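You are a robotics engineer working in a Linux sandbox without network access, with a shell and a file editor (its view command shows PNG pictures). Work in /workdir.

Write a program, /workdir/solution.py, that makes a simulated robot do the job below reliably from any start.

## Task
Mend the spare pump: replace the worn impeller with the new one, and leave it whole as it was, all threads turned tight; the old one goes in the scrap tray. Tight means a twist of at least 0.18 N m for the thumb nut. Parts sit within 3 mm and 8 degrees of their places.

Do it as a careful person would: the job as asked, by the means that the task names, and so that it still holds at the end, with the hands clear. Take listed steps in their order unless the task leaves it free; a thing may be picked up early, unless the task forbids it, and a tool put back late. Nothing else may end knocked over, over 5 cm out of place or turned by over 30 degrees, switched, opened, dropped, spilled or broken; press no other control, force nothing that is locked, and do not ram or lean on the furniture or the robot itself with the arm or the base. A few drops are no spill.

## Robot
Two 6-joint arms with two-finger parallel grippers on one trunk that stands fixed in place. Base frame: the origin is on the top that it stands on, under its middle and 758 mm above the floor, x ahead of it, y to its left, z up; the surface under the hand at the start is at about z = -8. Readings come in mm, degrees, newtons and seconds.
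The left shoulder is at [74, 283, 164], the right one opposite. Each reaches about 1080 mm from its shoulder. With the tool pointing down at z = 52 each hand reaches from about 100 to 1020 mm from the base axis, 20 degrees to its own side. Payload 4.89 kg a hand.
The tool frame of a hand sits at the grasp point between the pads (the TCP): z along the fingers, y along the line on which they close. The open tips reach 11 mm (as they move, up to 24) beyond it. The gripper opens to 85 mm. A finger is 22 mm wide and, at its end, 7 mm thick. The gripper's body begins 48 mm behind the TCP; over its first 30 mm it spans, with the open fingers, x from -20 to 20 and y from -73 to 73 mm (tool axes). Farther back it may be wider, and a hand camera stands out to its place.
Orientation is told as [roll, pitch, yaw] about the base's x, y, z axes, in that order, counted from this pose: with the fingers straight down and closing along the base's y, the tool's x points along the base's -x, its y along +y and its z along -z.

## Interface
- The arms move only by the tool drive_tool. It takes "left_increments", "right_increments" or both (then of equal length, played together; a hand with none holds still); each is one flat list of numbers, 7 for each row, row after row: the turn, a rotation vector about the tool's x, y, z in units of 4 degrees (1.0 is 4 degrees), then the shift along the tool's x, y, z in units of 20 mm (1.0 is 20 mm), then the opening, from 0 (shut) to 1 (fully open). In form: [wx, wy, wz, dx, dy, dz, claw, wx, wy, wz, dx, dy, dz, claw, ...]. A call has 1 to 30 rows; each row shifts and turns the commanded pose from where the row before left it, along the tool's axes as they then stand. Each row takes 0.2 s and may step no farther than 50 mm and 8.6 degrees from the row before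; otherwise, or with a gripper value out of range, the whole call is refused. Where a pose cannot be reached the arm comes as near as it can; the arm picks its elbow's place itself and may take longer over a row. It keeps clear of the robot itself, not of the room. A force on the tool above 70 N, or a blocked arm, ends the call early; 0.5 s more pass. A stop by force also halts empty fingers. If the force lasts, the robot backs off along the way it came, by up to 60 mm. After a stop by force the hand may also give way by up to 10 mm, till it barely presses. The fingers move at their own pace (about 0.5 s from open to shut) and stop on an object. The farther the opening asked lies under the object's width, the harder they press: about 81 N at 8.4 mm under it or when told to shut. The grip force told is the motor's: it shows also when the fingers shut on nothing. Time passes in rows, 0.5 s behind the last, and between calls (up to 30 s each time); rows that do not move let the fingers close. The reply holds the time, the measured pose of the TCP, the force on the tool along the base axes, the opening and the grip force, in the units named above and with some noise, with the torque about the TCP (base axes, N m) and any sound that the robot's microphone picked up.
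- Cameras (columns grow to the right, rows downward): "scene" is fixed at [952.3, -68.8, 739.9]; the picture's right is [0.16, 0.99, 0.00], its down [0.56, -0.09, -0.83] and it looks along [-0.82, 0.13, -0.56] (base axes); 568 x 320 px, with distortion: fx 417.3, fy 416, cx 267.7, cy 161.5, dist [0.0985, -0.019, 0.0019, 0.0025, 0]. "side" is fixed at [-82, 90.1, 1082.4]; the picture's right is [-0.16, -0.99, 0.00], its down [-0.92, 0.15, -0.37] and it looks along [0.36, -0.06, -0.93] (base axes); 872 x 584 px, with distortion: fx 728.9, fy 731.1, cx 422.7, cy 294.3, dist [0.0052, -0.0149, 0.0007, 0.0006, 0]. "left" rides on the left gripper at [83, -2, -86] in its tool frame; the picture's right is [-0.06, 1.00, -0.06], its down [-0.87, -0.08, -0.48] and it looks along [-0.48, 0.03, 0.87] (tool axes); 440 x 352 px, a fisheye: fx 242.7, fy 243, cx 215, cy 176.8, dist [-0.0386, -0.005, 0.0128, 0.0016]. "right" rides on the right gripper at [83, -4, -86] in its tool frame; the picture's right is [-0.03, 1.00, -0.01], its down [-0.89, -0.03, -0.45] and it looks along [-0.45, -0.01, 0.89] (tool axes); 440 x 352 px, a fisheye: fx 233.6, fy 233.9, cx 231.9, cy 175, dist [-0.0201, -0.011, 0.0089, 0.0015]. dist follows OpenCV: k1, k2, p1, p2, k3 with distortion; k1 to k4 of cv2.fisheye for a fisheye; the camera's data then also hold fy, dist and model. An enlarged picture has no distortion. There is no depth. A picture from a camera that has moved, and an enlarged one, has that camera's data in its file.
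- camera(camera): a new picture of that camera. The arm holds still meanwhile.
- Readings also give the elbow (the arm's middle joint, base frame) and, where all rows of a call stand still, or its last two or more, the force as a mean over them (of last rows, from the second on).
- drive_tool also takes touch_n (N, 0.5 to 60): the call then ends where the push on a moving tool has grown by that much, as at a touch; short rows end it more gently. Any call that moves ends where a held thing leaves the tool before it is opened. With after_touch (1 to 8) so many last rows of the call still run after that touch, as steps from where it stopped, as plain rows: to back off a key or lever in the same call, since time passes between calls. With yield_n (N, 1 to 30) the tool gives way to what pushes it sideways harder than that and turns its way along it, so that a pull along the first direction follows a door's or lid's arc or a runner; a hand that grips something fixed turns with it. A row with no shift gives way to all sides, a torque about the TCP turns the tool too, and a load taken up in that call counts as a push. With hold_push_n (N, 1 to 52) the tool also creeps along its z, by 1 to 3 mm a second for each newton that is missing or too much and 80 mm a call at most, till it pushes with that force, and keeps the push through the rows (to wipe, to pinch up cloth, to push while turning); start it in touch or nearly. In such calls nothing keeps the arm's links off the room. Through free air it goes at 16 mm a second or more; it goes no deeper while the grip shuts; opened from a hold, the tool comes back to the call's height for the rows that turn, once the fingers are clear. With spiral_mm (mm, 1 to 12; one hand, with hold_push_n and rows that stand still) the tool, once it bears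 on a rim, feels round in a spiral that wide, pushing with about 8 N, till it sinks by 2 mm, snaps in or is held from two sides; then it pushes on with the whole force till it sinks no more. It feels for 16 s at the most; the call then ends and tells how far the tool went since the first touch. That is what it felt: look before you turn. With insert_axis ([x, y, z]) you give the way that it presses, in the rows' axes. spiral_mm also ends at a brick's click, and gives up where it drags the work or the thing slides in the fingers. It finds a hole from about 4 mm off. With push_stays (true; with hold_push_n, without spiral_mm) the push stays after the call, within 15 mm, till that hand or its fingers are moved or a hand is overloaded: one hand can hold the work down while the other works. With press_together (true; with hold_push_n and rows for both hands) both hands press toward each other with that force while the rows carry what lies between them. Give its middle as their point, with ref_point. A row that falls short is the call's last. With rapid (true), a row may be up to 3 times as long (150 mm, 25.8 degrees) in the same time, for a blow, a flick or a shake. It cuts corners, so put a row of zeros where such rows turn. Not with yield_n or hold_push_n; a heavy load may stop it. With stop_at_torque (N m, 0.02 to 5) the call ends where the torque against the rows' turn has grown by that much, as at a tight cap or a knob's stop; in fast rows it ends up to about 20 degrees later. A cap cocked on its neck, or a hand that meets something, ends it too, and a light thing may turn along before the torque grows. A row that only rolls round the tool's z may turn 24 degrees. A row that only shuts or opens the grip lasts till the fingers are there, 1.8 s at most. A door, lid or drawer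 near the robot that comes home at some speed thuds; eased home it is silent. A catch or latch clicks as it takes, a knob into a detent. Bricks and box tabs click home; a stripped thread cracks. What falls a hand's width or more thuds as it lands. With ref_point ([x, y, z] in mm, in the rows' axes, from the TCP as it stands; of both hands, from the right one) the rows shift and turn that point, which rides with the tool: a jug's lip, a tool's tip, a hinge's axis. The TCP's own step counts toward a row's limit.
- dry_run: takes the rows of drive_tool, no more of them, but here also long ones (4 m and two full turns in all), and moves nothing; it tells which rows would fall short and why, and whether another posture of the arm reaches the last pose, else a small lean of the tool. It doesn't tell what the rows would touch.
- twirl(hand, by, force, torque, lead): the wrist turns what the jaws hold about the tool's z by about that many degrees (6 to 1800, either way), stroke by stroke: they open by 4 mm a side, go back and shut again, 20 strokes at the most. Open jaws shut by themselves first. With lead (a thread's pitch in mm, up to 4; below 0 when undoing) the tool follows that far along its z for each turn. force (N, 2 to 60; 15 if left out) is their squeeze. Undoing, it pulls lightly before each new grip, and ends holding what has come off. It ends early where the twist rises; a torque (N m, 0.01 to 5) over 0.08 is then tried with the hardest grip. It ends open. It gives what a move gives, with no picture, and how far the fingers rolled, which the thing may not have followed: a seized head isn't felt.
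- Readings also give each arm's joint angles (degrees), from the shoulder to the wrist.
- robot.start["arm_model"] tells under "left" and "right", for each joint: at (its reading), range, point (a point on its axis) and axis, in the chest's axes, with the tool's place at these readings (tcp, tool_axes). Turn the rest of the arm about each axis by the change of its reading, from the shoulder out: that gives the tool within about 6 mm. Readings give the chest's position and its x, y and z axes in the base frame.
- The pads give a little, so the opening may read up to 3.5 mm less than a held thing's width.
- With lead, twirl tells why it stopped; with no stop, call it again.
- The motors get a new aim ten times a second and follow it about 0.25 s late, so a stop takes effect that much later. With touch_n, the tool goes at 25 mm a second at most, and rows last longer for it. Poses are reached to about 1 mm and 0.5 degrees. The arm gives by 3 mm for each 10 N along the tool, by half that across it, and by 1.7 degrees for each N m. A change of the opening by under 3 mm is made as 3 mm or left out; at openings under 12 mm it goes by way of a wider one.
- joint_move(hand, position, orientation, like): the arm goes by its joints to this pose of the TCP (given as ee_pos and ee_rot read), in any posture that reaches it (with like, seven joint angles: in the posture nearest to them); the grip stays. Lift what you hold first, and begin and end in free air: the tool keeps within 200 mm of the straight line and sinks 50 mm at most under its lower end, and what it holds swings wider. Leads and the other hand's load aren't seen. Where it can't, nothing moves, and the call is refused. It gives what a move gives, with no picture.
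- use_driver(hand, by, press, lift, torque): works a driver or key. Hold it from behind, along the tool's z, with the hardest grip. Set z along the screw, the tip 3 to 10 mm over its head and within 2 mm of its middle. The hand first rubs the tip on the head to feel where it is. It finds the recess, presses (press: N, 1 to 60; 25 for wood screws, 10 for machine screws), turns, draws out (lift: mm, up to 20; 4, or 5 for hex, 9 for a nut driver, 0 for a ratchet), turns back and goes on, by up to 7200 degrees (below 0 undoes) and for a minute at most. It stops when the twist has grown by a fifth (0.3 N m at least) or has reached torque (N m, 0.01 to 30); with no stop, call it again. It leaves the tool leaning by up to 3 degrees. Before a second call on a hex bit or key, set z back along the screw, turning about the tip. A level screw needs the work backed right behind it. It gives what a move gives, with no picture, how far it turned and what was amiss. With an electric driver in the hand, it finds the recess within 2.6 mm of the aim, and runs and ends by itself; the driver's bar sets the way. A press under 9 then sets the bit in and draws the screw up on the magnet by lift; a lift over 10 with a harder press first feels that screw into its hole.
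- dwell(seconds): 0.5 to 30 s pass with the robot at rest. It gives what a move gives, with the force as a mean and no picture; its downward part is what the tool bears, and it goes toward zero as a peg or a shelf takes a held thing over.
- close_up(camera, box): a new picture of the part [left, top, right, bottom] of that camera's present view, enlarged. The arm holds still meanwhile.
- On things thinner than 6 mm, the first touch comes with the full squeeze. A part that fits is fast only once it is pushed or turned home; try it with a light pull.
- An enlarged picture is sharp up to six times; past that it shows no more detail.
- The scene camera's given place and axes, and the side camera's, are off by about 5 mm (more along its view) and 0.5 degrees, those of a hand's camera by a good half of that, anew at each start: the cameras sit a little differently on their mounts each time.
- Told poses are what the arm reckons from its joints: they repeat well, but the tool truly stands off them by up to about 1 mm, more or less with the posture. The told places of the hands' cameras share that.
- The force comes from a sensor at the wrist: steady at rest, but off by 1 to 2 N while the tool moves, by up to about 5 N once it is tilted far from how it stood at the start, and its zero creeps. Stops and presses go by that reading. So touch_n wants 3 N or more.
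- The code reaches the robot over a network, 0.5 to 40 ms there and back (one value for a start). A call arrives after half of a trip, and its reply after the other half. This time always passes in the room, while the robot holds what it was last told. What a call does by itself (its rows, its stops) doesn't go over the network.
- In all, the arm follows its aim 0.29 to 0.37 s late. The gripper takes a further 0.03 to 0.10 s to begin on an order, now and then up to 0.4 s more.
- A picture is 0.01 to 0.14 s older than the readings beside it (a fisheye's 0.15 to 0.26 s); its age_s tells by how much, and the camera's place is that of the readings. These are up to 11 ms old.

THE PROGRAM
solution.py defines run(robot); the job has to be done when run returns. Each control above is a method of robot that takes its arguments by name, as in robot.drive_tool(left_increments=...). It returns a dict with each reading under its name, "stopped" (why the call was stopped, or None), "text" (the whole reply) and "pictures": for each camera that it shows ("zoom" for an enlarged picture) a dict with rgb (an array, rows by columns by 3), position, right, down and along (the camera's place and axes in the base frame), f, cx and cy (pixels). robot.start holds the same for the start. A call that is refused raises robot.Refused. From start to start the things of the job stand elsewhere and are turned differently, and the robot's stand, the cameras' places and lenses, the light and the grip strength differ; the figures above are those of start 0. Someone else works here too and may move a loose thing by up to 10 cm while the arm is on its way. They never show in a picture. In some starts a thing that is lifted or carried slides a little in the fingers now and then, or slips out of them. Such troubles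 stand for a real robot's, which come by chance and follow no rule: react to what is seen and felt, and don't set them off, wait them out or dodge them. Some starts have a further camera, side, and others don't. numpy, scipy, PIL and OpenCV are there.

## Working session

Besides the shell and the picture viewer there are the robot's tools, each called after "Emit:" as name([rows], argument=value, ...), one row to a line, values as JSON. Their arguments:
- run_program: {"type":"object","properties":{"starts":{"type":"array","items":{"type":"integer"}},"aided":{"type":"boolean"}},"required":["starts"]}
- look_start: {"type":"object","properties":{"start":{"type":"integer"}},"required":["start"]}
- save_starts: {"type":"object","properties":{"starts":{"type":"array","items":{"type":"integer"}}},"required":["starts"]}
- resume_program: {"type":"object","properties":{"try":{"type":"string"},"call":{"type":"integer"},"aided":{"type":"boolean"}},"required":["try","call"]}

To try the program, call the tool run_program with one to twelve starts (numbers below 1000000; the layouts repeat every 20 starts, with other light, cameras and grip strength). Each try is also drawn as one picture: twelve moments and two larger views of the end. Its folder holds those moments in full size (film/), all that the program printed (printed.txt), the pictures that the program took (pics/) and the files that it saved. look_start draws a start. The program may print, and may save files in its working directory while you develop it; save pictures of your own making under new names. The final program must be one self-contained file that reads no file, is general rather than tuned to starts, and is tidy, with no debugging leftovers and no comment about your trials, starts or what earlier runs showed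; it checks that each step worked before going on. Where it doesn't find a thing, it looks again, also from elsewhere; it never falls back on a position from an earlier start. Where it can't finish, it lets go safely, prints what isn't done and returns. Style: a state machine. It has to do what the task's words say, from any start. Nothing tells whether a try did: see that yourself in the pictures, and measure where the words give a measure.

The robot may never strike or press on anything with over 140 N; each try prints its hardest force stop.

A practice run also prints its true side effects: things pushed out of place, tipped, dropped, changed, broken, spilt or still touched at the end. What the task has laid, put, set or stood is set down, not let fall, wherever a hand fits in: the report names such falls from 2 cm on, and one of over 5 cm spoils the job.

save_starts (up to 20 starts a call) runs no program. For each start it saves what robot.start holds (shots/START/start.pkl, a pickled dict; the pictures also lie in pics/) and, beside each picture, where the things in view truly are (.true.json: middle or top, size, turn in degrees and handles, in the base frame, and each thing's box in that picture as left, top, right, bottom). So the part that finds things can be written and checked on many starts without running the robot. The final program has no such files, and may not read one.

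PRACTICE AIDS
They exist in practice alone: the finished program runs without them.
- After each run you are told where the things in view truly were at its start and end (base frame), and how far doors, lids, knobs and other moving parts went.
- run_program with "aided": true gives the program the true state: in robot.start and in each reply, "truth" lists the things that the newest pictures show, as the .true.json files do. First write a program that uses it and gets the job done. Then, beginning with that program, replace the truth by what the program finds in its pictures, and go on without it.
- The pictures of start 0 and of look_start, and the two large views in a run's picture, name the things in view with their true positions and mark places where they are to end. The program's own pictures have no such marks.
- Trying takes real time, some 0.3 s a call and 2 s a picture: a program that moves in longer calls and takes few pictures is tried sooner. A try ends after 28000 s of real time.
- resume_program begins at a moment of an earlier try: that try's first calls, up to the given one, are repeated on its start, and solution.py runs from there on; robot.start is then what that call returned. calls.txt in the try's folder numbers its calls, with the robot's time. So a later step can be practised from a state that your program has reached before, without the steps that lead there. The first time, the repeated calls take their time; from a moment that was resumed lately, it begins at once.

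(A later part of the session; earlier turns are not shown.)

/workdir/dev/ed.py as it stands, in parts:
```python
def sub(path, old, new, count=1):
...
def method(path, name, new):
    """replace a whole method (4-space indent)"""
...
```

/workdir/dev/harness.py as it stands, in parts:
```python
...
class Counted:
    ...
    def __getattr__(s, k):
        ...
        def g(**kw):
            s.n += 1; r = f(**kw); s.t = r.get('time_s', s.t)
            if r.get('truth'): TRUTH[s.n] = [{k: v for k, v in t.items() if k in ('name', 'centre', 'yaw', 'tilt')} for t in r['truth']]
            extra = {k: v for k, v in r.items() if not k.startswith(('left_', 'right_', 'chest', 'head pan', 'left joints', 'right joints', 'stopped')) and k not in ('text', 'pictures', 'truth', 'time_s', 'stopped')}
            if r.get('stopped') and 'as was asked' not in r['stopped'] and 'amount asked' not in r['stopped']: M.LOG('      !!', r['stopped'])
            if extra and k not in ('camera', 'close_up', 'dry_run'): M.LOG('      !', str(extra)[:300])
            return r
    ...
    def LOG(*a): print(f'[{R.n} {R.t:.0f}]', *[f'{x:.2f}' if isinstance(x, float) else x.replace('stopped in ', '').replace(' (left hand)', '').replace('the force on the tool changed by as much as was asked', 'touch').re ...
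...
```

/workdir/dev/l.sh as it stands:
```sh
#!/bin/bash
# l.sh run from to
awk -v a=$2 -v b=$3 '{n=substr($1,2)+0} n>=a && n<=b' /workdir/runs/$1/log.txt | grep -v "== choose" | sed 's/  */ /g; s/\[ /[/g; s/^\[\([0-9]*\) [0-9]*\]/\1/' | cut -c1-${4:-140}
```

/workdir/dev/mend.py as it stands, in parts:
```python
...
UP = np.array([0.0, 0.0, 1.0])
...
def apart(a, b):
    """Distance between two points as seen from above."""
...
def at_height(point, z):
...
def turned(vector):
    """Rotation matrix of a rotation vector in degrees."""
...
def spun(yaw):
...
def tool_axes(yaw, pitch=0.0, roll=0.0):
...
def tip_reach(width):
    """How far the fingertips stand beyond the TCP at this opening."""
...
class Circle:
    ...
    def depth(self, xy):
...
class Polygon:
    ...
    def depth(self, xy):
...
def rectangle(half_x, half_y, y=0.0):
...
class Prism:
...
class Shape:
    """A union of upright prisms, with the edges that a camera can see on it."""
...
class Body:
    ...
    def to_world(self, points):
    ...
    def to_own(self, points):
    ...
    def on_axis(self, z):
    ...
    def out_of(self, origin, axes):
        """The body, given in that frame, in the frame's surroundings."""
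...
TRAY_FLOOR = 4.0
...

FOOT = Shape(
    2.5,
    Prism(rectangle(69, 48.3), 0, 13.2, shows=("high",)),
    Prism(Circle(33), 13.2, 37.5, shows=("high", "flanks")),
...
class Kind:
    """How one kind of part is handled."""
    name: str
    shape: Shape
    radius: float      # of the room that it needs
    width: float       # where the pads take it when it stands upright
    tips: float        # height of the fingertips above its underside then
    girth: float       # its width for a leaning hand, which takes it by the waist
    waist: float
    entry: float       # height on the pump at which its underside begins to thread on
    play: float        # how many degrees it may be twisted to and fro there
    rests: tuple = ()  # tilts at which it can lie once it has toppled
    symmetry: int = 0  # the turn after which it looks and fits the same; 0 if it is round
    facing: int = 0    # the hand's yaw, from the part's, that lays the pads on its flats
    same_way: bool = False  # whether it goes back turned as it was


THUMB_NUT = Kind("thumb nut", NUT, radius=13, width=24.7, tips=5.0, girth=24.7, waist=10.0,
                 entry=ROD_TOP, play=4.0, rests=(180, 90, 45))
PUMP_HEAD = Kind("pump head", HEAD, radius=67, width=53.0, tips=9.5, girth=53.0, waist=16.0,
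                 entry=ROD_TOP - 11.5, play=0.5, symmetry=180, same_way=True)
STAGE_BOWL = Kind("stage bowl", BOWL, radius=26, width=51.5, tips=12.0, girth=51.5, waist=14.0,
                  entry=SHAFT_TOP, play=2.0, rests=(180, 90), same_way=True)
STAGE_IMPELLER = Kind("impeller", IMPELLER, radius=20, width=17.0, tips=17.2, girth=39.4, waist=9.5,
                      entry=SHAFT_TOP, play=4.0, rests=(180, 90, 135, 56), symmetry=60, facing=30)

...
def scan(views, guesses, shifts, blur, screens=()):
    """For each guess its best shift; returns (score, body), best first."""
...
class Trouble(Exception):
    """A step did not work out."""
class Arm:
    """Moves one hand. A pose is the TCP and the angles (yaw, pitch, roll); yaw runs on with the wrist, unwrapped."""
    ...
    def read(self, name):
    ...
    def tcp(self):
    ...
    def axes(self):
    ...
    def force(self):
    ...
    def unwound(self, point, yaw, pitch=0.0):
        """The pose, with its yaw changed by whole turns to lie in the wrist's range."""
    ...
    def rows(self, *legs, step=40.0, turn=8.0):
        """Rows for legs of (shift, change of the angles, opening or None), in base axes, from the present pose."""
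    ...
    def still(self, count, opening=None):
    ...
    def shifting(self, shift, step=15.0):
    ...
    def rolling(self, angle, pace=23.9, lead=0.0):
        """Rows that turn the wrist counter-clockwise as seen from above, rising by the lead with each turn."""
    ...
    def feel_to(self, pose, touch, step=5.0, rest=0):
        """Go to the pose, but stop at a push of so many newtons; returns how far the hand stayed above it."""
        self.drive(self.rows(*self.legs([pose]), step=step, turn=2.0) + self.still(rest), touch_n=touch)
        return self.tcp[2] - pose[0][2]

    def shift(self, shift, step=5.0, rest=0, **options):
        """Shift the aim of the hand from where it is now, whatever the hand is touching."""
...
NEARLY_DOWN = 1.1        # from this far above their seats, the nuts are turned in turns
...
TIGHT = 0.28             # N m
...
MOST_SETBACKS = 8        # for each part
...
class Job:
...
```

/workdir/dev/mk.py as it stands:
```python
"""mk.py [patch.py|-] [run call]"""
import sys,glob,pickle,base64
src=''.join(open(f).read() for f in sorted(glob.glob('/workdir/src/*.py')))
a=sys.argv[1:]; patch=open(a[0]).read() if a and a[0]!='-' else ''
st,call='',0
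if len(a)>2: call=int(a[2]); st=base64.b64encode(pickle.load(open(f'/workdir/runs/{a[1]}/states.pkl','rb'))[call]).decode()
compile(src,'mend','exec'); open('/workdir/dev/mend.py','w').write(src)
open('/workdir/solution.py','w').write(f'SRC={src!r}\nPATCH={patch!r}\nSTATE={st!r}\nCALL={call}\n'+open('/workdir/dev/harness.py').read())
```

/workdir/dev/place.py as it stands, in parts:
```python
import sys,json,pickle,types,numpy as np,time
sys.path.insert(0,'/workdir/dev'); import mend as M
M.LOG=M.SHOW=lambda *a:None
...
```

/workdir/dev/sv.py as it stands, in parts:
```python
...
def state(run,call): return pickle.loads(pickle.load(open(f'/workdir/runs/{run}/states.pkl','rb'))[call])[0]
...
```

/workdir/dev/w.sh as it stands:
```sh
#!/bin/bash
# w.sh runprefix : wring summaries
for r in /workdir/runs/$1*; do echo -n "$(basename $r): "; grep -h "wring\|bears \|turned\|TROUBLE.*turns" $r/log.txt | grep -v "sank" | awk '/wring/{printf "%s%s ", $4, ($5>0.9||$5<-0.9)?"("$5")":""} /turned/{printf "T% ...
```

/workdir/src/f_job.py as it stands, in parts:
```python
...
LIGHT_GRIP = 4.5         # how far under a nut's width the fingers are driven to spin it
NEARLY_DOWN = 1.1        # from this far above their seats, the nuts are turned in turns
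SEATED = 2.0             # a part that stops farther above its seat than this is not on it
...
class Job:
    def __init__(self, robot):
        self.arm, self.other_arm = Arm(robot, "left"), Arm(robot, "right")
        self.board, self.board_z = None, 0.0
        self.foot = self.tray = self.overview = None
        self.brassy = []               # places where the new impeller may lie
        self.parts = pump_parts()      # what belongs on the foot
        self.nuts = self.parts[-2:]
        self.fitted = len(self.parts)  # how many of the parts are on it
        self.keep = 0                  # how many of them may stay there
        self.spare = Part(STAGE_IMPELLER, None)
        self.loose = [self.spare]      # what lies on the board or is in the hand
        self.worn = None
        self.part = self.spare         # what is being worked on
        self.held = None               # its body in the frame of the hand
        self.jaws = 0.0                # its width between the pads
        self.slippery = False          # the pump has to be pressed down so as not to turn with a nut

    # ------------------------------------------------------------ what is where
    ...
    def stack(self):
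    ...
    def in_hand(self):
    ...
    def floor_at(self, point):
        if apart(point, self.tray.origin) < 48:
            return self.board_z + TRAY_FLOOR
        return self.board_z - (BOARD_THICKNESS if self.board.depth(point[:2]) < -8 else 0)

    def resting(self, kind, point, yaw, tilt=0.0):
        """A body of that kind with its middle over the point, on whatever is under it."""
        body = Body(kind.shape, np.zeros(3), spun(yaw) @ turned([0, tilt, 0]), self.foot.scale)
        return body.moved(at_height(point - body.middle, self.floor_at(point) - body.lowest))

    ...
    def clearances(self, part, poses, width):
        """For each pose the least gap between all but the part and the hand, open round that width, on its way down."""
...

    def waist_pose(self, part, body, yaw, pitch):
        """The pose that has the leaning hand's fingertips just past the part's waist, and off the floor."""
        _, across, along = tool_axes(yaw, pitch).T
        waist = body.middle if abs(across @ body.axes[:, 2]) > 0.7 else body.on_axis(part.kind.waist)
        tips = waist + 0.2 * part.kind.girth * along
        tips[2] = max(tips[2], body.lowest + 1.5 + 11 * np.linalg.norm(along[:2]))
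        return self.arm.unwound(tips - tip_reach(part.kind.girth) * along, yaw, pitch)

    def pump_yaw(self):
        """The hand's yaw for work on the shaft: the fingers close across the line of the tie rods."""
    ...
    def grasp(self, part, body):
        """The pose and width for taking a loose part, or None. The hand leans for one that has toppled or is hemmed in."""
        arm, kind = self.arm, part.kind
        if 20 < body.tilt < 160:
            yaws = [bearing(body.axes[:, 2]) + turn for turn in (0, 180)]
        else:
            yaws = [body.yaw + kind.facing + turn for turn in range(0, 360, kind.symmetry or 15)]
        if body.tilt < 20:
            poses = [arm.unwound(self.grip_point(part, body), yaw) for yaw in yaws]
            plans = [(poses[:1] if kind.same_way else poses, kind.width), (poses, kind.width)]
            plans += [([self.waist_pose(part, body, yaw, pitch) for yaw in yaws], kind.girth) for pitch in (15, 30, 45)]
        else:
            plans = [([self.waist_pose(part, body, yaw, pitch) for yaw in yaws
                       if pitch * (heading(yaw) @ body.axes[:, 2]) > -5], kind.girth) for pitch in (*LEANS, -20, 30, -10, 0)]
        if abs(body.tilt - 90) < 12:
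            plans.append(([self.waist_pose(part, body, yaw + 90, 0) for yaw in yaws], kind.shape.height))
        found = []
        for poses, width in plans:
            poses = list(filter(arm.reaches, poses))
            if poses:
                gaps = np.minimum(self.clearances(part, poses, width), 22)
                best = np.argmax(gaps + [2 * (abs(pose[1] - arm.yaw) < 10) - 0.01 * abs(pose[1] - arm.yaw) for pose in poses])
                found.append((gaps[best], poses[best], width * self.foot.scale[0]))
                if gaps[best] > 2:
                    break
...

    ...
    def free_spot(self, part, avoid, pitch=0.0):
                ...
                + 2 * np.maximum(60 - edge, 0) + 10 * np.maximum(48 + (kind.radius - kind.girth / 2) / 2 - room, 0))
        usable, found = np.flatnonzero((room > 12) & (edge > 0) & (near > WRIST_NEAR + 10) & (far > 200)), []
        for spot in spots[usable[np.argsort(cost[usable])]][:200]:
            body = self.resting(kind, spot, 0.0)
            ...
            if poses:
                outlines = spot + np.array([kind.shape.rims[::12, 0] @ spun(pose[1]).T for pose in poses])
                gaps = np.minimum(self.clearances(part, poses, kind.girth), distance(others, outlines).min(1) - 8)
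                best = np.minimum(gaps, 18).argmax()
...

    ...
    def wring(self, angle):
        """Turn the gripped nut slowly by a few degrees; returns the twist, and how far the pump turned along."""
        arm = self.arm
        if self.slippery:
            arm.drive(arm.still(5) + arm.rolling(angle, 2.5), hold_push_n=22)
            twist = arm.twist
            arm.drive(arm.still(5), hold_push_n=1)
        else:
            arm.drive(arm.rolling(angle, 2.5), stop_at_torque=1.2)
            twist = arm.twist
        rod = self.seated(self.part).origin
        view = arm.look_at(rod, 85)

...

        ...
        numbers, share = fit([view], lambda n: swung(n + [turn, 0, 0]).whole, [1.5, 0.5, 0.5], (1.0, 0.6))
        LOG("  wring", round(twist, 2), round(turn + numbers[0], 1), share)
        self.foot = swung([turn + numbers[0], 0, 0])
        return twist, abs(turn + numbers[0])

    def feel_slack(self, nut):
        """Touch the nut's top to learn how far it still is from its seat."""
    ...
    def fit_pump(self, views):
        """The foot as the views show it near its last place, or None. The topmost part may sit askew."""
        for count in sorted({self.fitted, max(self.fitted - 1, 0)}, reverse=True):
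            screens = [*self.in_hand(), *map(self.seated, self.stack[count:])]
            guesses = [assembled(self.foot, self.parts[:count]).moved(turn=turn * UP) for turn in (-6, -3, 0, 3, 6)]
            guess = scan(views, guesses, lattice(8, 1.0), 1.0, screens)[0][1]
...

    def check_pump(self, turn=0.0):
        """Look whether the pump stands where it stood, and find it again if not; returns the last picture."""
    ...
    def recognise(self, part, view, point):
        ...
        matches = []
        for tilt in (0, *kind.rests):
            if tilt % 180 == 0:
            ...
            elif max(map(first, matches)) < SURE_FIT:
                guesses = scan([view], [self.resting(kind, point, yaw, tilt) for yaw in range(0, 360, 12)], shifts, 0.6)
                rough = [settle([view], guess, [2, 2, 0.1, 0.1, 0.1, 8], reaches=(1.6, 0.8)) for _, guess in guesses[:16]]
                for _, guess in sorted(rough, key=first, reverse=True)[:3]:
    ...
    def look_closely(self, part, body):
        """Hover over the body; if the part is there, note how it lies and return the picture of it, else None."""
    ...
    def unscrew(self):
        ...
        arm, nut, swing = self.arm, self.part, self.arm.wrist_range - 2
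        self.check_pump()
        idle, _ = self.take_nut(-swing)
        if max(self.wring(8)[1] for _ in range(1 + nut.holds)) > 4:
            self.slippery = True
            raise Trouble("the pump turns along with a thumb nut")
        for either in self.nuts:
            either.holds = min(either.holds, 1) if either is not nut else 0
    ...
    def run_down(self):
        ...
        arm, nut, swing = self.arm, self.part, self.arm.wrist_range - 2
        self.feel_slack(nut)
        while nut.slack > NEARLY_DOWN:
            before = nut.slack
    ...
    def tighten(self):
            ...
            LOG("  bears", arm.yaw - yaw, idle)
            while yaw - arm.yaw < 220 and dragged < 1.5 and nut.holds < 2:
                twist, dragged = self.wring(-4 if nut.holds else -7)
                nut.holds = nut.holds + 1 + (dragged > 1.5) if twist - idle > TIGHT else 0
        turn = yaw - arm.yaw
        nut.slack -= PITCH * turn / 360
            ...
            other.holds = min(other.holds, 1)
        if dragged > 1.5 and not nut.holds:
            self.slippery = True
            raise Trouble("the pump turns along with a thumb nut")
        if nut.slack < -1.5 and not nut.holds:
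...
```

```bash
cd /workdir && cat > /tmp/e4.py <<'EOF'
import sys; sys.path.insert(0,'/workdir/dev')
from ed import *
# same way round
sub('f_job','yaws = [body.yaw + kind.facing + turn for turn in range(0, 360, kind.symmetry or 15)]',
 'yaws = body.yaw + self.pump_yaw() - self.foot.yaw + kind.facing + np.arange(0, 360, kind.symmetry or 15)')
# head on its side
sub('c_parts','rests: tuple = ()  # tilts at which it can lie once it has toppled','rests: tuple = ()  # tilts at which it can lie once it has toppled, each with its turn about its own axis\n    neck: tuple = ()   # girth and waist when it lies on its side, if they differ')
sub('c_parts','rests=(180, 90, 45))','rests=((180, 0), (90, 0), (45, 0)))')
sub('c_parts','rests=(180, 90), same','rests=((180, 0), (90, 0)), same')
sub('c_parts','rests=(180, 90, 135, 56), symmetry=60, facing=30)','rests=((180, 0), (90, 0), (135, 0), (56, 0)),\n                      symmetry=60, facing=30)')
sub('c_parts','play=0.5, symmetry=180, same_way=True)','play=0.5, rests=((180, 0), (122, 90), (90, 90), (155, 0)), neck=(23.6, 36.0),\n                 symmetry=180, same_way=True)')
sub('f_job','def resting(self, kind, point, yaw, tilt=0.0):','def resting(self, kind, point, yaw, tilt=0.0, roll=0.0):')
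sub('f_job','spun(yaw) @ turned([0, tilt, 0]), self.foot.scale)','spun(yaw) @ turned([0, tilt, 0]) @ spun(roll), self.foot.scale)')
sub('f_job','for tilt in (0, *kind.rests):','for tilt, turn in ((0, 0), *kind.rests):')
sub('f_job','''                guesses = scan([view], [self.resting(kind, point, yaw, tilt) for yaw in range(0, 360, 12)], shifts, 0.6)
''','''                yaws = np.arange(0, 360, min(12, 320 // kind.radius))
                guesses = scan([view], [self.resting(kind, point, yaw, tilt, turn) for yaw in yaws], shifts, 0.6)
''')
method('f_job','waist_pose','''
    def waist_pose(self, kind, body, yaw, pitch):
        """The pose that has the leaning hand's fingertips just past the part's waist, and off the floor."""
        _, across, along = tool_axes(yaw, pitch).T
        waist = body.middle if abs(across @ body.axes[:, 2]) > 0.7 else body.on_axis(kind.waist)
        tips = waist + 0.2 * kind.girth * along
        tips[2] = max(tips[2], body.lowest + 1.5 + 11 * np.linalg.norm(along[:2]))
        return self.arm.unwound(tips - tip_reach(kind.girth) * along, yaw, pitch)
''')
sub('f_job','self.waist_pose(part, ','self.waist_pose(kind, ',0)
sub('f_job','''        arm, kind = self.arm, part.kind
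        if 20 < body.tilt < 160:''','''        arm, kind = self.arm, part.kind
        if kind.neck and 60 < body.tilt < 140:
            kind = replace(kind, girth=kind.neck[0], waist=kind.neck[1])
        if 20 < body.tilt < 160:''')
sub('f_job','''                outlines = spot + np.array([kind.shape.rims[::12, 0] @ spun(pose[1]).T for pose in poses])
''','''                outlines = spot + np.array([outline @ spun(pose[1]).T for pose in poses])
''')
sub('f_job','''        usable, found = np.flatnonzero(''','''        carried = self.held.out_of(np.zeros(3), tool_axes(0, pitch)) if self.held else self.resting(kind, spots[0], 0.0)
        outline = carried.to_world(kind.shape.rims[::12, 0]) - at_height(carried.middle, carried.lowest)
        usable, found = np.flatnonzero(''')
sub('f_job','''            return self.board_z + TRAY_FLOOR
''','''            return self.board_z + TRAY_FLOOR
        if FOOT_PLATE.outline.depth(self.foot.to_own(point)[:2]) > 0:
            return self.foot.on_axis(FOOT_PLATE.high)[2]
''')
sub('c_parts','''FOOT = Shape(
    2.5,
    Prism(rectangle(69, 48.3), 0, 13.2, shows=("high",)),''','''FOOT_PLATE = Prism(rectangle(69, 48.3), 0, 13.2, shows=("high",))
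FOOT = Shape(
    2.5,
    FOOT_PLATE,''')
# pump with a fallen part on it
sub('f_job','''The topmost part may sit askew."""
        for count in sorted({self.fitted, max(self.fitted - 1, 0)}, reverse=True):
            screens = [*self.in_hand(), *map(self.seated, self.stack[count:])]
''','''The topmost part may sit askew, or the next lie on it."""
        for count, unsure in ((self.fitted, 0), (max(self.fitted - 1, 0), 1), (self.fitted + 1, 0), (self.fitted, 1)):
            screens = [*self.in_hand(), *map(self.seated, self.parts[count:count + unsure])]
''')
# pressing while wringing
sub('f_job','''        self.slippery = False          # the pump has to be pressed down so as not to turn with a nut
''','')
sub('f_job','''        if self.slippery:
            arm.drive(arm.still(5) + arm.rolling(angle, 2.5), hold_push_n=22)
            twist = arm.twist
            arm.drive(arm.still(5), hold_push_n=1)
        else:
            arm.drive(arm.rolling(angle, 2.5), stop_at_torque=1.2)
            twist = arm.twist
''','''        arm.drive(arm.rolling(angle, 2.5), stop_at_torque=1.2)
''')
sub('f_job','returns the twist, and how far','returns how far')
sub('f_job','round(twist, 2), round(turn + numbers[0], 1), share)','round(arm.twist, 2), round(turn + numbers[0], 1), share, arm.force, arm.tcp[2])')
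sub('f_job','return twist, abs(turn + numbers[0])','return turn + numbers[0]')
sub('f_job','''        if max(self.wring(8)[1] for _ in range(1 + nut.holds)) > 4:
            self.slippery = True
            raise Trouble("the pump turns along with a thumb nut")
''','''        arm.shift(-PRESS * UP)
        dragged = sum(self.wring(8) for _ in range(1 + 2 * nut.holds))
        arm.shift(PRESS * UP)
        if dragged > 5 + 5 * nut.holds:
            raise Trouble("the pump turns along with a thumb nut")
''')
sub('f_job','NEARLY_DOWN = 1.1 ','PRESS = 4.5              # how far the arm is sprung down on a nut to keep the pump from turning with it\nNEARLY_DOWN = 1.1 ')
sub('f_job','''            while yaw - arm.yaw < 220 and dragged < 1.5 and nut.holds < 2:
                twist, dragged = self.wring(-4 if nut.holds else -7)
                nut.holds = nut.holds + 1 + (dragged > 1.5) if twist - idle > TIGHT else 0
''','''            arm.shift(-PRESS * UP)
            stroke = 3.5
            while yaw - arm.yaw < 220 and dragged < 2 and nut.holds < 2:
                dragged -= self.wring(-stroke)
                nut.holds = nut.holds + 1 + (dragged >= 2) if arm.twist - idle > TIGHT else 0
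                stroke = 3.5 if arm.twist - idle > 0.8 * TIGHT else 7
            arm.drive(arm.rolling(1.5) + arm.shifting(PRESS / 2 * UP))
''')
sub('f_job','''        if dragged > 1.5 and not nut.holds:
            self.slippery = True
''','''        if dragged >= 2 and not nut.holds:
''')
sub('f_job','''        self.feel_slack(nut)
        while nut.slack > NEARLY_DOWN:''','''        self.check_pump()
        self.feel_slack(nut)
        while nut.slack > NEARLY_DOWN:''')
EOF
python3 /tmp/e4.py && cat > dev/p_drop.py <<'EOF'
# open the fingers at random moments of a carry, to exercise the recovery
import random
RATE=1/45.0; MOST_SETBACKS=5
_init=Job.__init__; _drive=Arm.drive; G={}
def init(self,robot):
    _init(self,robot); G['job']=self; G['rng']=random.Random(str(robot.start['left_ee_pos'])+str(robot.start['left_contact_force'])); G['left']=G['rng'].expovariate(RATE); G['n']=0; G['had']={}
Job.__init__=init
def drive(self,rows,**o):
    job=G['job']
    free=job.held is not None and self is job.arm and (o.get('rapid') or o.get('touch_n') in (12,6)) and G['n']<5 and G['had'].get(job.part,0)<1
    if free:
        cost=[max(.2,np.linalg.norm(r[3:6])*20/25) if 'touch_n' in o else .2 for r in rows]; cost[0]+=1.0
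        for k,c in enumerate(cost):
            G['left']-=c
            if G['left']<0:
                G['left']=G['rng'].expovariate(RATE); G['n']+=1; G['had'][job.part]=1
                w=(job.jaws+6)/85; b=job.in_hand()[0]
                _drive(self,rows[:k]+[[*r[:6],w] for r in ([[0]*7]*2 if k==0 else rows[k:k+3])],**o)
                _drive(self,[[0,0,0,0,0,0,w]]*2+[[0]*7]*2)
                T=self.robot.camera(camera='scene').get('truth',[]); LOG('DROP',job.part.kind.name,job.in_hand()[0].origin.round(),'off pump',round(apart(self.tcp,job.foot.origin)))
                self.reply=dict(self.reply,stopped='the held thing left the tool'); return self.reply['stopped']
    return _drive(self,rows,**o)
Arm.drive=drive
_fl=Job.find_lost
def find_lost(self):
    try: return _fl(self)
    except Trouble as t:
        if 'not to be found' in str(t) or 'does not look' in str(t): self.part.setbacks+=4
        raise
Job.find_lost=find_lost
print=lambda *a: None if ':' in a[0] and not a[0].startswith('Not') else __import__('builtins').print(*a)
EOF
python3 dev/mk.py dev/p_drop.py && python3 dev/place.py 1 2 | tail -2
```

```text
18 1 [28, 24, 51, 22, 27, 20, 7] 15 215
tmax 0.1413257122039795 min [ 19  20  26 -99  20 -99   7] median [26.  24.5 47.  24.5 29.5 23.  29.5]
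```

Emit:
run_program(starts=[37,31,40,43,45,47,48,52,53,58], aided=true)

```text
start 37: the program ran to its end; ended at 1123 s after 465 calls; force stops 0; side effects: none; picture: runs/028_start37/film.png
truly, at the start (base frame, mm): spare pump foot middle [316.0, -8.0, 64.0], turned -61.0 degrees; impeller middle [207.0, 202.0, 17.0], turned 81.0 degrees; stage bowl middle [315.0, -8.0, 59.0], turned -61.0 degrees; stage bowl middle [315.0, -8.0, 83.0], turned -61.0 degrees; pump head middle [315.0, -8.0, 112.0], turned -61.0 degrees; thumb nut middle [294.0, 31.0, 120.0], turned -89.0 degrees; thumb nut middle [337.0, -47.0, 120.0], turned 52.0 degrees; scrap top [294.0, -268.0, 10.0], turned -161.0 degrees; tomato seedling middle [498.0, 186.0, 55.0], turned 159.0 degrees; spare pump leaflet middle [569.0, -102.0, 120.0], turned -77.0 degrees; scrap tray middle [294.0, -268.0, 19.0], turned -161.0 degrees; pump parts board middle [288.0, 38.0, 2.0], turned -81.0 degrees
truly, at the end (base frame, mm): spare pump foot middle [315.0, -7.0, 64.0], turned -61.0 degrees; impeller middle [315.0, -7.0, 56.0], turned 71.0 degrees; stage bowl middle [315.0, -7.0, 59.0], turned -62.0 degrees; stage bowl middle [315.0, -7.0, 83.0], turned -79.0 degrees; pump head middle [315.0, -7.0, 112.0], turned -62.0 degrees; thumb nut middle [294.0, 32.0, 119.0], turned -157.0 degrees; thumb nut middle [337.0, -46.0, 119.0], turned 3.0 degrees; worn impeller middle [293.0, -268.0, 21.0], turned -92.0 degrees; scrap top [294.0, -268.0, 10.0], turned -161.0 degrees; pump parts board middle [288.0, 38.0, 2.0], turned -81.0 degrees; spare pump leaflet middle [569.0, -102.0, 120.0], turned -77.0 degrees
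END ok 465

start 31: the program ran to its end; ended at 999 s after 401 calls; force stops 1, the hardest at 133 N; side effects: none; picture: runs/028_start31/film.png
truly, at the start (base frame, mm): spare pump foot middle [275.0, -21.0, 69.0], turned -65.0 degrees; impeller middle [315.0, 230.0, 18.0], turned 157.0 degrees; stage bowl middle [275.0, -21.0, 63.0], turned -65.0 degrees; stage bowl middle [275.0, -21.0, 89.0], turned -65.0 degrees; pump head middle [275.0, -21.0, 121.0], turned -65.0 degrees; thumb nut middle [255.0, 22.0, 129.0], turned 178.0 degrees; thumb nut middle [295.0, -64.0, 130.0], turned -111.0 degrees; scrap top [182.0, -237.0, 9.0], turned 81.0 degrees; putty carton middle [538.0, 186.0, 92.0], turned 7.0 degrees; spare pump leaflet middle [489.0, -270.0, 123.0], turned -101.0 degrees; starch bottle middle [494.0, 50.0, 111.0], turned -50.0 degrees; preserve jar middle [585.0, 487.0, 108.0], turned -43.0 degrees
truly, at the end (base frame, mm): spare pump foot middle [274.0, -22.0, 69.0], turned -64.0 degrees; impeller middle [274.0, -22.0, 60.0], turned 119.0 degrees; stage bowl middle [274.0, -22.0, 63.0], turned -65.0 degrees; impeller middle [328.0, -326.0, 10.0], turned -113.0 degrees; stage bowl middle [273.0, -23.0, 89.0], turned -61.0 degrees; pump head middle [274.0, -23.0, 121.0], turned -64.0 degrees; thumb nut middle [195.0, -111.0, 14.0], turned -136.0 degrees; thumb nut middle [223.0, 103.0, 14.0], turned -30.0 degrees; scrap top [180.0, -257.0, 9.0], turned 86.0 degrees; starch bottle middle [494.0, 50.0, 111.0], turned -50.0 degrees; pump parts board middle [260.0, 54.0, 2.0], turned -97.0 degrees; putty carton middle [538.0, 186.0, 92.0], turned 7.0 degrees
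Not done: the pump is not whole; the thumb nuts are not tight
END ok 401

start 40: the program ran to its end; ended at 869 s after 361 calls; force stops 0; side effects: none; picture: runs/028_start40/film.png
truly, at the start (base frame, mm): spare pump foot middle [226.0, 86.0, 68.0], turned -146.0 degrees; impeller middle [204.0, -75.0, 13.0], turned 151.0 degrees; stage bowl middle [226.0, 86.0, 62.0], turned -146.0 degrees; stage bowl middle [226.0, 86.0, 91.0], turned -146.0 degrees; pump head middle [226.0, 86.0, 125.0], turned -146.0 degrees; thumb nut middle [265.0, 112.0, 135.0], turned 136.0 degrees; thumb nut middle [187.0, 60.0, 133.0], turned -44.0 degrees; scrap top [119.0, -225.0, 4.0], turned 80.0 degrees; grey primer tin middle [577.0, 124.0, 63.0], turned -66.0 degrees; spare pump leaflet middle [429.0, -286.0, 118.0], turned -107.0 degrees
truly, at the end (base frame, mm): spare pump foot middle [226.0, 86.0, 68.0], turned -146.0 degrees; impeller middle [226.0, 86.0, 59.0], turned -84.0 degrees; stage bowl middle [226.0, 86.0, 62.0], turned -146.0 degrees; stage bowl middle [226.0, 85.0, 91.0], turned -146.0 degrees; pump head middle [227.0, 86.0, 125.0], turned -147.0 degrees; thumb nut middle [265.0, 112.0, 141.0], turned -78.0 degrees; thumb nut middle [187.0, 60.0, 133.0], turned -1.0 degrees; worn impeller middle [119.0, -226.0, 17.0], turned 77.0 degrees; scrap top [119.0, -225.0, 4.0], turned 80.0 degrees; pump parts board middle [241.0, 60.0, -4.0], turned -106.0 degrees
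Not done: the thumb nuts are not tight
END ok 361

start 43: the program ran to its end; ended at 1533 s after 659 calls; force stops 0; side effects: none; picture: runs/028_start43/film.png
truly, at the start (base frame, mm): spare pump foot middle [240.0, 15.0, 62.0], turned -80.0 degrees; impeller middle [307.0, 235.0, 13.0], turned -66.0 degrees; stage bowl middle [240.0, 15.0, 57.0], turned -80.0 degrees; stage bowl middle [240.0, 15.0, 82.0], turned -80.0 degrees; pump head middle [240.0, 14.0, 114.0], turned -80.0 degrees; thumb nut middle [232.0, 60.0, 121.0], turned 19.0 degrees; thumb nut middle [248.0, -30.0, 120.0], turned -80.0 degrees; scrap top [189.0, -234.0, 4.0], turned -100.0 degrees; spare pump leaflet middle [487.0, -199.0, 115.0], turned -92.0 degrees
truly, at the end (base frame, mm): spare pump foot middle [240.0, 16.0, 62.0], turned -80.0 degrees; impeller middle [239.0, 16.0, 54.0], turned -139.0 degrees; stage bowl middle [239.0, 16.0, 57.0], turned -81.0 degrees; stage bowl middle [239.0, 16.0, 82.0], turned -73.0 degrees; pump head middle [239.0, 16.0, 113.0], turned -80.0 degrees; thumb nut middle [231.0, 61.0, 120.0], turned 33.0 degrees; thumb nut middle [247.0, -29.0, 120.0], turned -68.0 degrees; worn impeller middle [190.0, -234.0, 17.0], turned -97.0 degrees; scrap top [189.0, -234.0, 4.0], turned -100.0 degrees; pump parts board middle [264.0, 68.0, -3.0], turned -94.0 degrees
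END ok 659

start 45: the program ran to its end; ended at 1113 s after 510 calls; force stops 0; side effects: none; picture: runs/028_start45/film.png
truly, at the start (base frame, mm): spare pump foot middle [352.0, 74.0, 63.0], turned -72.0 degrees; stage bowl middle [351.0, 74.0, 58.0], turned -72.0 degrees; impeller middle [345.0, -113.0, 13.0], turned -58.0 degrees; stage bowl middle [351.0, 74.0, 84.0], turned -72.0 degrees; pump head middle [352.0, 73.0, 116.0], turned -72.0 degrees; thumb nut middle [337.0, 119.0, 124.0], turned 74.0 degrees; thumb nut middle [366.0, 29.0, 122.0], turned -72.0 degrees; scrap top [255.0, -72.0, 4.0], turned -141.0 degrees; spare pump leaflet middle [607.0, -220.0, 119.0], turned -80.0 degrees; sprats tin middle [567.0, 266.0, 42.0], turned -77.0 degrees; pump parts board middle [314.0, -7.0, -4.0], turned -81.0 degrees; scrap tray middle [255.0, -72.0, 13.0], turned -141.0 degrees
truly, at the end (base frame, mm): spare pump foot middle [353.0, 74.0, 63.0], turned -72.0 degrees; stage bowl middle [352.0, 73.0, 58.0], turned -72.0 degrees; impeller middle [352.0, 73.0, 80.0], turned -131.0 degrees; stage bowl middle [352.0, 73.0, 84.0], turned -72.0 degrees; pump head middle [352.0, 73.0, 115.0], turned -73.0 degrees; thumb nut middle [338.0, 118.0, 122.0], turned -112.0 degrees; thumb nut middle [366.0, 29.0, 122.0], turned 82.0 degrees; worn impeller middle [256.0, -73.0, 16.0], turned -84.0 degrees; scrap top [256.0, -72.0, 4.0], turned -141.0 degrees; scrap tray middle [256.0, -72.0, 13.0], turned -141.0 degrees; pump parts board middle [314.0, -8.0, -4.0], turned -81.0 degrees
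END ok 510

start 47: the program ran to its end; ended at 831 s after 343 calls; force stops 0; side effects: wp worn was dropped, not set down; picture: runs/028_start47/film.png
truly, at the start (base frame, mm): spare pump foot middle [276.0, -142.0, 68.0], turned -95.0 degrees; impeller middle [273.0, 144.0, 17.0], turned -77.0 degrees; stage bowl middle [275.0, -142.0, 62.0], turned -95.0 degrees; stage bowl middle [275.0, -142.0, 89.0], turned -95.0 degrees; pump head middle [275.0, -142.0, 121.0], turned -95.0 degrees; thumb nut middle [279.0, -92.0, 129.0], turned -83.0 degrees; thumb nut middle [271.0, -192.0, 127.0], turned -95.0 degrees; scrap top [203.0, -313.0, 8.0], turned -175.0 degrees; spare pump leaflet middle [512.0, -241.0, 124.0], turned -97.0 degrees; pump parts board middle [260.0, -21.0, 0.0], turned -93.0 degrees
truly, at the end (base frame, mm): spare pump foot middle [276.0, -142.0, 68.0], turned -94.0 degrees; impeller middle [275.0, -142.0, 59.0], turned -157.0 degrees; stage bowl middle [275.0, -143.0, 62.0], turned -94.0 degrees; impeller middle [275.0, -143.0, 85.0], turned -95.0 degrees; stage bowl middle [337.0, -216.0, 27.0], turned -30.0 degrees; pump head middle [196.0, 57.0, 26.0], turned -79.0 degrees; thumb nut middle [277.0, -3.0, 12.0], turned -45.0 degrees; thumb nut middle [314.0, -284.0, 12.0], turned -135.0 degrees; worn impeller middle [202.0, -315.0, 20.0], turned 140.0 degrees; scrap top [202.0, -314.0, 8.0], turned -175.0 degrees; pump parts board middle [260.0, -21.0, 0.0], turned -93.0 degrees
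Not done: the pump is not whole; the thumb nuts are not tight
END ok 343

start 48: the program ran to its end; ended at 260 s after 113 calls; force stops 0; side effects: none; picture: runs/028_start48/film.png
truly, at the start (base frame, mm): spare pump foot middle [347.0, 30.0, 67.0], turned -111.0 degrees; impeller middle [222.0, 211.0, 14.0], turned 19.0 degrees; stage bowl middle [346.0, 30.0, 61.0], turned -111.0 degrees; stage bowl middle [346.0, 30.0, 89.0], turned -111.0 degrees; pump head middle [346.0, 30.0, 122.0], turned -111.0 degrees; thumb nut middle [364.0, 76.0, 129.0], turned -111.0 degrees; thumb nut middle [329.0, -16.0, 129.0], turned -111.0 degrees; scrap top [330.0, -297.0, 5.0], turned -170.0 degrees; spare pump leaflet middle [582.0, -168.0, 121.0], turned -84.0 degrees; preserve jar middle [587.0, 298.0, 50.0], turned 22.0 degrees; scrap tray middle [330.0, -297.0, 14.0], turned -170.0 degrees; pump parts board middle [313.0, 12.0, -3.0], turned -80.0 degrees
truly, at the end (base frame, mm): spare pump foot middle [346.0, 30.0, 67.0], turned -111.0 degrees; impeller middle [225.0, 221.0, 14.0], turned -5.0 degrees; stage bowl middle [346.0, 30.0, 61.0], turned -111.0 degrees; stage bowl middle [346.0, 30.0, 89.0], turned -111.0 degrees; pump head middle [346.0, 30.0, 122.0], turned -111.0 degrees; thumb nut middle [99.0, 326.0, 6.0], turned 80.0 degrees; thumb nut middle [329.0, -16.0, 129.0], turned -111.0 degrees; scrap top [330.0, -297.0, 5.0], turned -170.0 degrees; pump parts board middle [313.0, 12.0, -3.0], turned -80.0 degrees
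Not done: the worn impeller is not in the scrap tray; the new impeller is not fitted; the pump is not whole; the thumb nuts are not tight
END ok 113

start 52: the program ran to its end; ended at 993 s after 445 calls; force stops 0; side effects: none; picture: runs/028_start52/film.png
truly, at the start (base frame, mm): spare pump foot middle [318.0, -51.0, 73.0], turned -49.0 degrees; impeller middle [291.0, 111.0, 19.0], turned -132.0 degrees; stage bowl middle [318.0, -51.0, 67.0], turned -49.0 degrees; stage bowl middle [318.0, -51.0, 95.0], turned -49.0 degrees; pump head middle [318.0, -51.0, 128.0], turned -49.0 degrees; thumb nut middle [286.0, -15.0, 136.0], turned 55.0 degrees; thumb nut middle [349.0, -88.0, 137.0], turned 51.0 degrees; scrap top [285.0, -285.0, 9.0], turned 88.0 degrees; spare pump leaflet middle [599.0, -285.0, 123.0], turned -79.0 degrees; light bulb box middle [532.0, 69.0, 45.0], turned 14.0 degrees; scrap tray middle [285.0, -285.0, 17.0], turned 88.0 degrees; preserve jar middle [526.0, 378.0, 109.0], turned -49.0 degrees
truly, at the end (base frame, mm): spare pump foot middle [318.0, -50.0, 73.0], turned -50.0 degrees; impeller middle [318.0, -51.0, 64.0], turned -171.0 degrees; stage bowl middle [318.0, -51.0, 67.0], turned -48.0 degrees; stage bowl middle [318.0, -51.0, 95.0], turned -51.0 degrees; pump head middle [318.0, -51.0, 128.0], turned -51.0 degrees; thumb nut middle [287.0, -14.0, 136.0], turned 49.0 degrees; thumb nut middle [349.0, -88.0, 136.0], turned 88.0 degrees; worn impeller middle [285.0, -286.0, 22.0], turned -92.0 degrees; scrap top [286.0, -285.0, 9.0], turned 88.0 degrees; pump parts board middle [296.0, -9.0, 2.0], turned -82.0 degrees; light bulb box middle [532.0, 69.0, 45.0], turned 14.0 degrees
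END ok 445

start 53: the program ran to its end; ended at 556 s after 191 calls; force stops 0; side effects: wp worn was dropped, not set down; wp head was dropped, not set down; picture: runs/028_start53/film.png
truly, at the start (base frame, mm): spare pump foot middle [239.0, -162.0, 65.0], turned -78.0 degrees; stage bowl middle [239.0, -162.0, 59.0], turned -78.0 degrees; impeller middle [205.0, 67.0, 12.0], turned -174.0 degrees; stage bowl middle [239.0, -162.0, 86.0], turned -78.0 degrees; pump head middle [239.0, -162.0, 119.0], turned -78.0 degrees; thumb nut middle [229.0, -116.0, 128.0], turned 74.0 degrees; thumb nut middle [248.0, -208.0, 128.0], turned 40.0 degrees; scrap top [229.0, -333.0, 3.0], turned 101.0 degrees; spare pump leaflet middle [495.0, -224.0, 118.0], turned -80.0 degrees; pump parts board middle [223.0, -30.0, -5.0], turned -79.0 degrees
truly, at the end (base frame, mm): spare pump foot middle [240.0, -161.0, 65.0], turned -78.0 degrees; stage bowl middle [239.0, -161.0, 59.0], turned -78.0 degrees; impeller middle [205.0, 67.0, 12.0], turned -174.0 degrees; stage bowl middle [343.0, -278.0, 16.0], turned -10.0 degrees; pump head middle [219.0, 178.0, 21.0], turned -28.0 degrees; thumb nut middle [189.0, -41.0, 7.0], turned 138.0 degrees; thumb nut middle [259.0, -22.0, 7.0], turned 89.0 degrees; worn impeller middle [424.0, -406.0, 10.0], turned -134.0 degrees; scrap top [173.0, -345.0, 3.0], turned 102.0 degrees; pump parts board middle [223.0, -30.0, -5.0], turned -79.0 degrees
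Not done: the worn impeller is not in the scrap tray; the new impeller is not fitted; the pump is not whole; the thumb nuts are not tight
END ok 191

start 58: the program ran to its end; ended at 825 s after 351 calls; force stops 0; side effects: none; picture: runs/028_start58/film.png
truly, at the start (base frame, mm): spare pump foot middle [278.0, 82.0, 72.0], turned -76.0 degrees; stage bowl middle [277.0, 82.0, 66.0], turned -76.0 degrees; impeller middle [287.0, 269.0, 15.0], turned -156.0 degrees; stage bowl middle [277.0, 82.0, 95.0], turned -76.0 degrees; pump head middle [277.0, 81.0, 131.0], turned -76.0 degrees; thumb nut middle [265.0, 129.0, 140.0], turned -86.0 degrees; thumb nut middle [289.0, 34.0, 138.0], turned -76.0 degrees; scrap top [267.0, -152.0, 5.0], turned 165.0 degrees; spare pump leaflet middle [585.0, -143.0, 121.0], turned -84.0 degrees; scrap tray middle [267.0, -152.0, 15.0], turned 165.0 degrees
truly, at the end (base frame, mm): spare pump foot middle [277.0, 80.0, 72.0], turned -76.0 degrees; stage bowl middle [278.0, 80.0, 66.0], turned -77.0 degrees; impeller middle [277.0, 80.0, 92.0], turned -136.0 degrees; stage bowl middle [278.0, 80.0, 95.0], turned -79.0 degrees; pump head middle [278.0, 80.0, 131.0], turned -76.0 degrees; thumb nut middle [291.0, 27.0, 157.0], turned -62.0 degrees; thumb nut middle [289.0, 33.0, 139.0], turned -173.0 degrees; scrap top [267.0, -154.0, 5.0], turned 165.0 degrees; scrap tray middle [267.0, -154.0, 15.0], turned 165.0 degrees; pump parts board middle [287.0, 130.0, -3.0], turned -88.0 degrees
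Not done: the pump is not whole; the thumb nuts are not tight
END ok 351
```

```bash
cd /workdir && cat > dev/drops.sh <<'EOF'
#!/bin/bash
for r in /workdir/runs/$1*; do echo "## $(basename $r)"; grep -h "DROP\|TROUBLE\|force on the tool pass\|!! .*force.* N" $r/log.txt | grep -v "${2:-left the tool}" | sed 's/^\[\([0-9]*\) [0-9]*\]/\1/; s/TROUBLE //; s/  */ /g; s/the //g' | cut -c1-90 | awk '{k=$0; sub(/^[0-9]* /,"",k); if(k!=p) printf "%s; ", $0; p=k} END{print ""}'; done
EOF
chmod +x dev/drops.sh; dev/drops.sh 028; dev/w.sh 028 | grep T9
```

```text
## 028_start31
77 DROP thumb nut [260. 18. 192.] off pump 41; 226 DROP impeller [309. -97. 171.] off pump 83; 296 pump head does not go onto its seat; 340 !! row 19: force on tool passed its limit at 133 N (readings are from after stop); 340 left hand did not get to [225. 103. 221.]: row 19: force on tool passed its limit at 1; 
## 028_start37
107 stage bowl slipped out of fingers; 
## 028_start40
332 DROP thumb nut [266. 112. 160.] off pump 48; 355 thumb nut is not to be found; 
## 028_start43
85 DROP thumb nut [245. -11. 186.] off pump 26; 122 DROP pump head [337. 265. 186.] off pump 269; 227 DROP impeller [240. 15. 175.] off pump 0; 284 DROP stage bowl [239. 16. 120.] off pump 1; 350 DROP stage bowl [320. 166. 182.] off pump 170; 
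## 028_start45
92 DROP pump head [ 352. -226. 138.] off pump 299; 154 DROP impeller [367. -41. 167.] off pump 116; 193 DROP stage bowl [351. 74. 123.] off pump 0; 193 stage bowl slipped out of fingers; 262 DROP thumb nut [327. 34. 184.] off pump 47; 
## 028_start47
166 DROP impeller [ 204. -313. 179.] off pump 186; 208 DROP impeller [ 276. -142. 140.] off pump 0; 289 DROP stage bowl [ 270. -224. 178.] off pump 83; 315 stage bowl is not to be found; 
## 028_start48
54 DROP thumb nut [280. 102. 187.] off pump 98; 81 thumb nut is not to be found; 
## 028_start52
78 DROP thumb nut [228. 49. 135.] off pump 134; 117 DROP stage bowl [ 387. -171. 80.] off pump 139; 
## 028_start53
91 DROP pump head [219. 178. 91.] off pump 340; 133 DROP impeller [ 307. -359. 193.] off pump 208; 161 impeller is not to be found; 
## 028_start58
119 DROP stage bowl [337. 220. 27.] off pump 152; 119 stage bowl slipped out of fingers; 201 DROP pump head [277. 80. 154.] off pump 1; 201 pump head slipped out of fingers; 296 DROP thumb nut [280. 69. 178.] off pump 11; 322 thumb nut is not to be found; 
028_start37: -0.02 -0.04 T89/0 | T89/0 | T89/0 | T90/0 | b-78 0.06 0.07 0.24 0.17 0.47 0.46 T108/2 | b-1 0.31 0.24 0.31 0.30 T13/2 | 
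028_start43: 0.00 -0.01 -0.47 T89/0 | T90/0 | T89/0 | T90/0 | b0 0.22 0.35 0.29 0.40 0.44 T19/2 | b-1 0.16 0.23 0.22 0.29 0.34 T24/2 | b0 0.31 T2/2 | 
028_start45: -0.03 -0.03 T90/0 | T89/0 | T89/0 | T89/0 | T90/0 | T90/0 | b-44 0.09 0.17 0.32 0.19 0.22 0.12 0.27 0.36 0.32 T92/2 | b-3 0.06 0.09 0.11 0.15 0.21 0.22 0.22 0.24 0.18 0.11 0.29 0.29 T68/2 | b0 0.38 T2/2 | 
```

```bash
cd /workdir && dev/l.sh 028_start31 227 245 120 | grep -v "on pump\|askew"; echo ...; dev/l.sh 028_start31 284 345 125 | grep -v "in hand\|  pump\| grip"
```

```text
228 == find_lost impeller
230 pump 2 0.78 [-0.6 0.21 -0.13] -0.29
232 search [309.2 -96.86 18.84] [[405, -378], [290, -312], [416, -260], [182, -254], [436, -131], [471, 68], [348, -79]]
233 recognise 0.30 [325.69 -75.92 25.78] -156.11 88.55 []
234 recognise 0.79 [180.86 -250.74 22.83] 77.64 0.00 []
237 recognise 0.70 [180.2 -251.94 22.76] 82.47 0.00 []
237 == fetch impeller
240 recognise 0.75 [180.39 -252.18 22.86] 82.14 0.00 []
243 grip [-0.79 0.08 -1.12] [0.44 0.44 1.05] -0.14 51.30
243 == fit_on impeller
245 pump 2 0.84 [-0.05 0.32 -0.1 ] 0.02
...
289 lowered row 10: touch 6.18 [0.5 0.6 -1.6] [-0.09, 0.06, 0.0]
290 WIGGLED row 6: torque 6.48
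291 lowered row 7: touch 6.28 [0.3 0.6 -2.1] [-0.06, 0.02, 0.01]
292 !! row 4: it sank and bears again, or is held from two sides
292 ! {'the left tool went since the first touch': [-1.5, 1.5, 0.7]}
292 WIGGLED row 4: it sank and bears again, or is held from two sides 6.60
293 lowered row 7: touch 6.38 [0.6 0. -2.1] [0.03, 0.09, 0.0]
294 WIGGLED row 7: torque 6.59
295 lowered row 7: touch 6.28 [0.5 0.3 -2.2] [-0.02, 0.06, 0.0]
296 WIGGLED row 4: torque 6.18
296 TROUBLE the pump head does not go onto its seat
296 == recover pump head
298 == set_aside pump head
301 SLID
303 put [275.39 158.7 6.19] -0.59 0.78 [-27.4 -1.2 0. ]
304 == fetch pump head
307 recognise 0.87 [275. 158.4 27.49] 152.53 0.00 []
310 == fit_on pump head
312 pump 4 0.80 [0.2 -0.1 0.03] 0.13
318 lowered row 16: touch 0.02 [0.8 0. -2.4] [0.0, 0.1, 0.01]
319 pressed -0.08 [0.31 2.68 16.15] [0.1, 0.23, 0.0]
321 == check_height pump head
325 height -0.09
325 == fetch thumb nut
329 recognise 0.75 [175.43 -182.62 14.03] 35.74 180.00 []
332 == set_aside thumb nut
338 put [225.39 103.7 6.19] 0.49 97.65 [34.6 49.3 -0.2]
339 == fetch thumb nut
340 !! row 19: the force on the tool passed its limit at 133 N (the readings are from after the stop)
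340 ! {'stops so far': '1, the hardest at 133 N'}
340 TROUBLE the left hand did not get to [225. 103. 221.]: row 19: the force on the tool passed its limit at 133 N (the readi
340 == recover thumb nut
341 ! {'stops so far': '1, the hardest at 133 N'}
342 ! {'stops so far': '1, the hardest at 133 N'}
342 == find_lost thumb nut
343 ! {'stops so far': '1, the hardest at 133 N'}
344 ! {'stops so far': '1, the hardest at 133 N'}
345 pump 5 0.77 [-2.19 -0.77 -0.12] 0.79
```

```bash
cd /workdir && sed -i "s/if extra and k not in/extra.pop('stops so far', 0)\n            if extra and k not in/" dev/harness.py; dev/l.sh 028_start31 346 401 125 | grep -v "in hand\|  pump\| grip\|stops so\|on pump\|askew"; python3 dev/tl.py 028_start31 nut 8 400 329 401; python3 - <<'EOF'
import sys; sys.path.insert(0,'/workdir/dev')
from sv import *
mend.LOG=mend.SHOW=lambda *a:None
job=state('028_start31',339); arm=job.arm
print(arm.tcp,arm.angles,arm.read('joint angles'),job.part.body.tilt)
g=job.grasp(job.part,job.part.body); print(g, job.clearances(job.part,[g[0]],g[1]))
def mv(*p,**k): [print('  pose',q) for q in p]; raise SystemExit
arm.move=mv
try: job.look_closely(job.part,job.part.body)
except SystemExit: pass
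j=state('028_start31',340); print(j.arm.tcp,j.arm.angles,j.arm.read('joint angles'),j.arm.reply['text'][:300])
EOF
```

```text
349 pump 5 0.82 [0.3 0.06 -0.11] 0.23
351 search [225.47 103.31 19.81] [[284, -295], [424, -252], [466, 42], [228, 94], [60, 6]]
352 recognise 0.56 [228.31 101.09 18.54] 34.92 90.21 [(45, 41)]
353 recognise 0.34 [306.24 -302. 17.11] 73.09 45.78 []
354 recognise 0.35 [42.87 4.89 10.43] -163.61 89.82 []
355 recognise 0.29 [468.85 63.16 5.98] -47.35 180.00 []
358 recognise 0.56 [226.81 94.04 18.39] -152.24 89.78 [(45, 41), (45, 42), (45, 43), (180, 44)]
358 == fetch thumb nut
361 recognise 0.66 [228.42 100.77 18.68] 35.35 90.52 []
364 == set_aside thumb nut
367 SLID
369 put [223.5 97.99 6.19] -0.96 90.99 [-41.5 -0.2 0.2]
370 == fetch thumb nut
373 recognise 0.60 [206.46 113.08 18.57] 48.44 90.23 [(0, 47), (45, 48)]
377 == set_aside thumb nut
383 put [223.5 102.99 6.19] -0.40 40.76 [34.4 49.1 0.3]
384 == fetch thumb nut
388 recognise 0.73 [223.39 103.34 16.87] -152.65 42.01 []
391 == set_aside thumb nut
397 put [223.5 102.99 6.19] 1.37 0.20 [34.5 42.1 0. ]
398 == give_up thumb nut
399 == retreat thumb nut
333 set_aside 559,146,351 t146 y20 | 334 set_aside 225,105,208 t98 y-41 | 335 set_aside 225,103,72 t98 y-40 | 337 set_aside 225,104,29 t98 y-41 | 338 set_aside 226,103,19 t98 y-41 | 339 set_aside 229,101,18 t90 y-55 | 365 set_aside 224,98,201 t90 y-41 | 366 set_aside 224,97,71 t90 y-44 | 368 set_aside 224,97,29 t90 y-40 | 370 set_aside 207,113,18 t90 y-41 | 378 set_aside 204,144,208 t40 y-40 | 379 set_aside 223,102,207 t41 y-40 | 380 set_aside 225,104,70 t41 y-40 | 382 set_aside 224,103,26 t41 y-40 | 383 set_aside 224,103,16 t41 y-40 | 392 set_aside 236,86,205 t3 y-30 | 393 set_aside 224,103,205 t3 y-30 | 394 set_aside 222,102,67 t3 y-30 | 396 set_aside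 223,103,23 t3 y-30 | 398 set_aside 223,103,14 t0 y-30
[239.7 113.9  77.3] [34.6 49.2 -0.2] [11.1, 2.8, 0.0, 134.9, 98.9, 57.0, 33.9] 97.6548133516182
((array([225.47, 103.31,  38.28]), -54.892013025136094, 0), np.float64(16.0400648247437)) [31.42]
  pose (array([239.7 , 113.9 , 221.19]), np.float64(34.60000000000001), np.float64(49.2), np.float64(-0.2))
  pose (array([390.01, 218.62, 221.19]), np.float64(34.60000000000001))
  pose (array([225.47, 103.31, 221.19]), -54.892013025136094, 0)
[292.6 149.   81.9] [-11.3  25.3  55.4] [47.9, 24.2, 0.0, 108.4, 79.4, 121.1, 38.9] time_s: 836.7
left_ee_pos: [292.6, 149.0, 81.9]
left_ee_rot: [55.4, 25.3, -11.3]
left_contact_force: [0.3, 4.3, 2.3]
left_mean force: [42.57, 36.59, 45.88]
left_torque: [-0.54, -0.04, 0.08]
left_width: 41.5
left_grasp_force: 0.0
left_joint angles: [47.9, 24.2, 0.0, 108.4, 79.4, 121.1, 38.9]
left_elb
```

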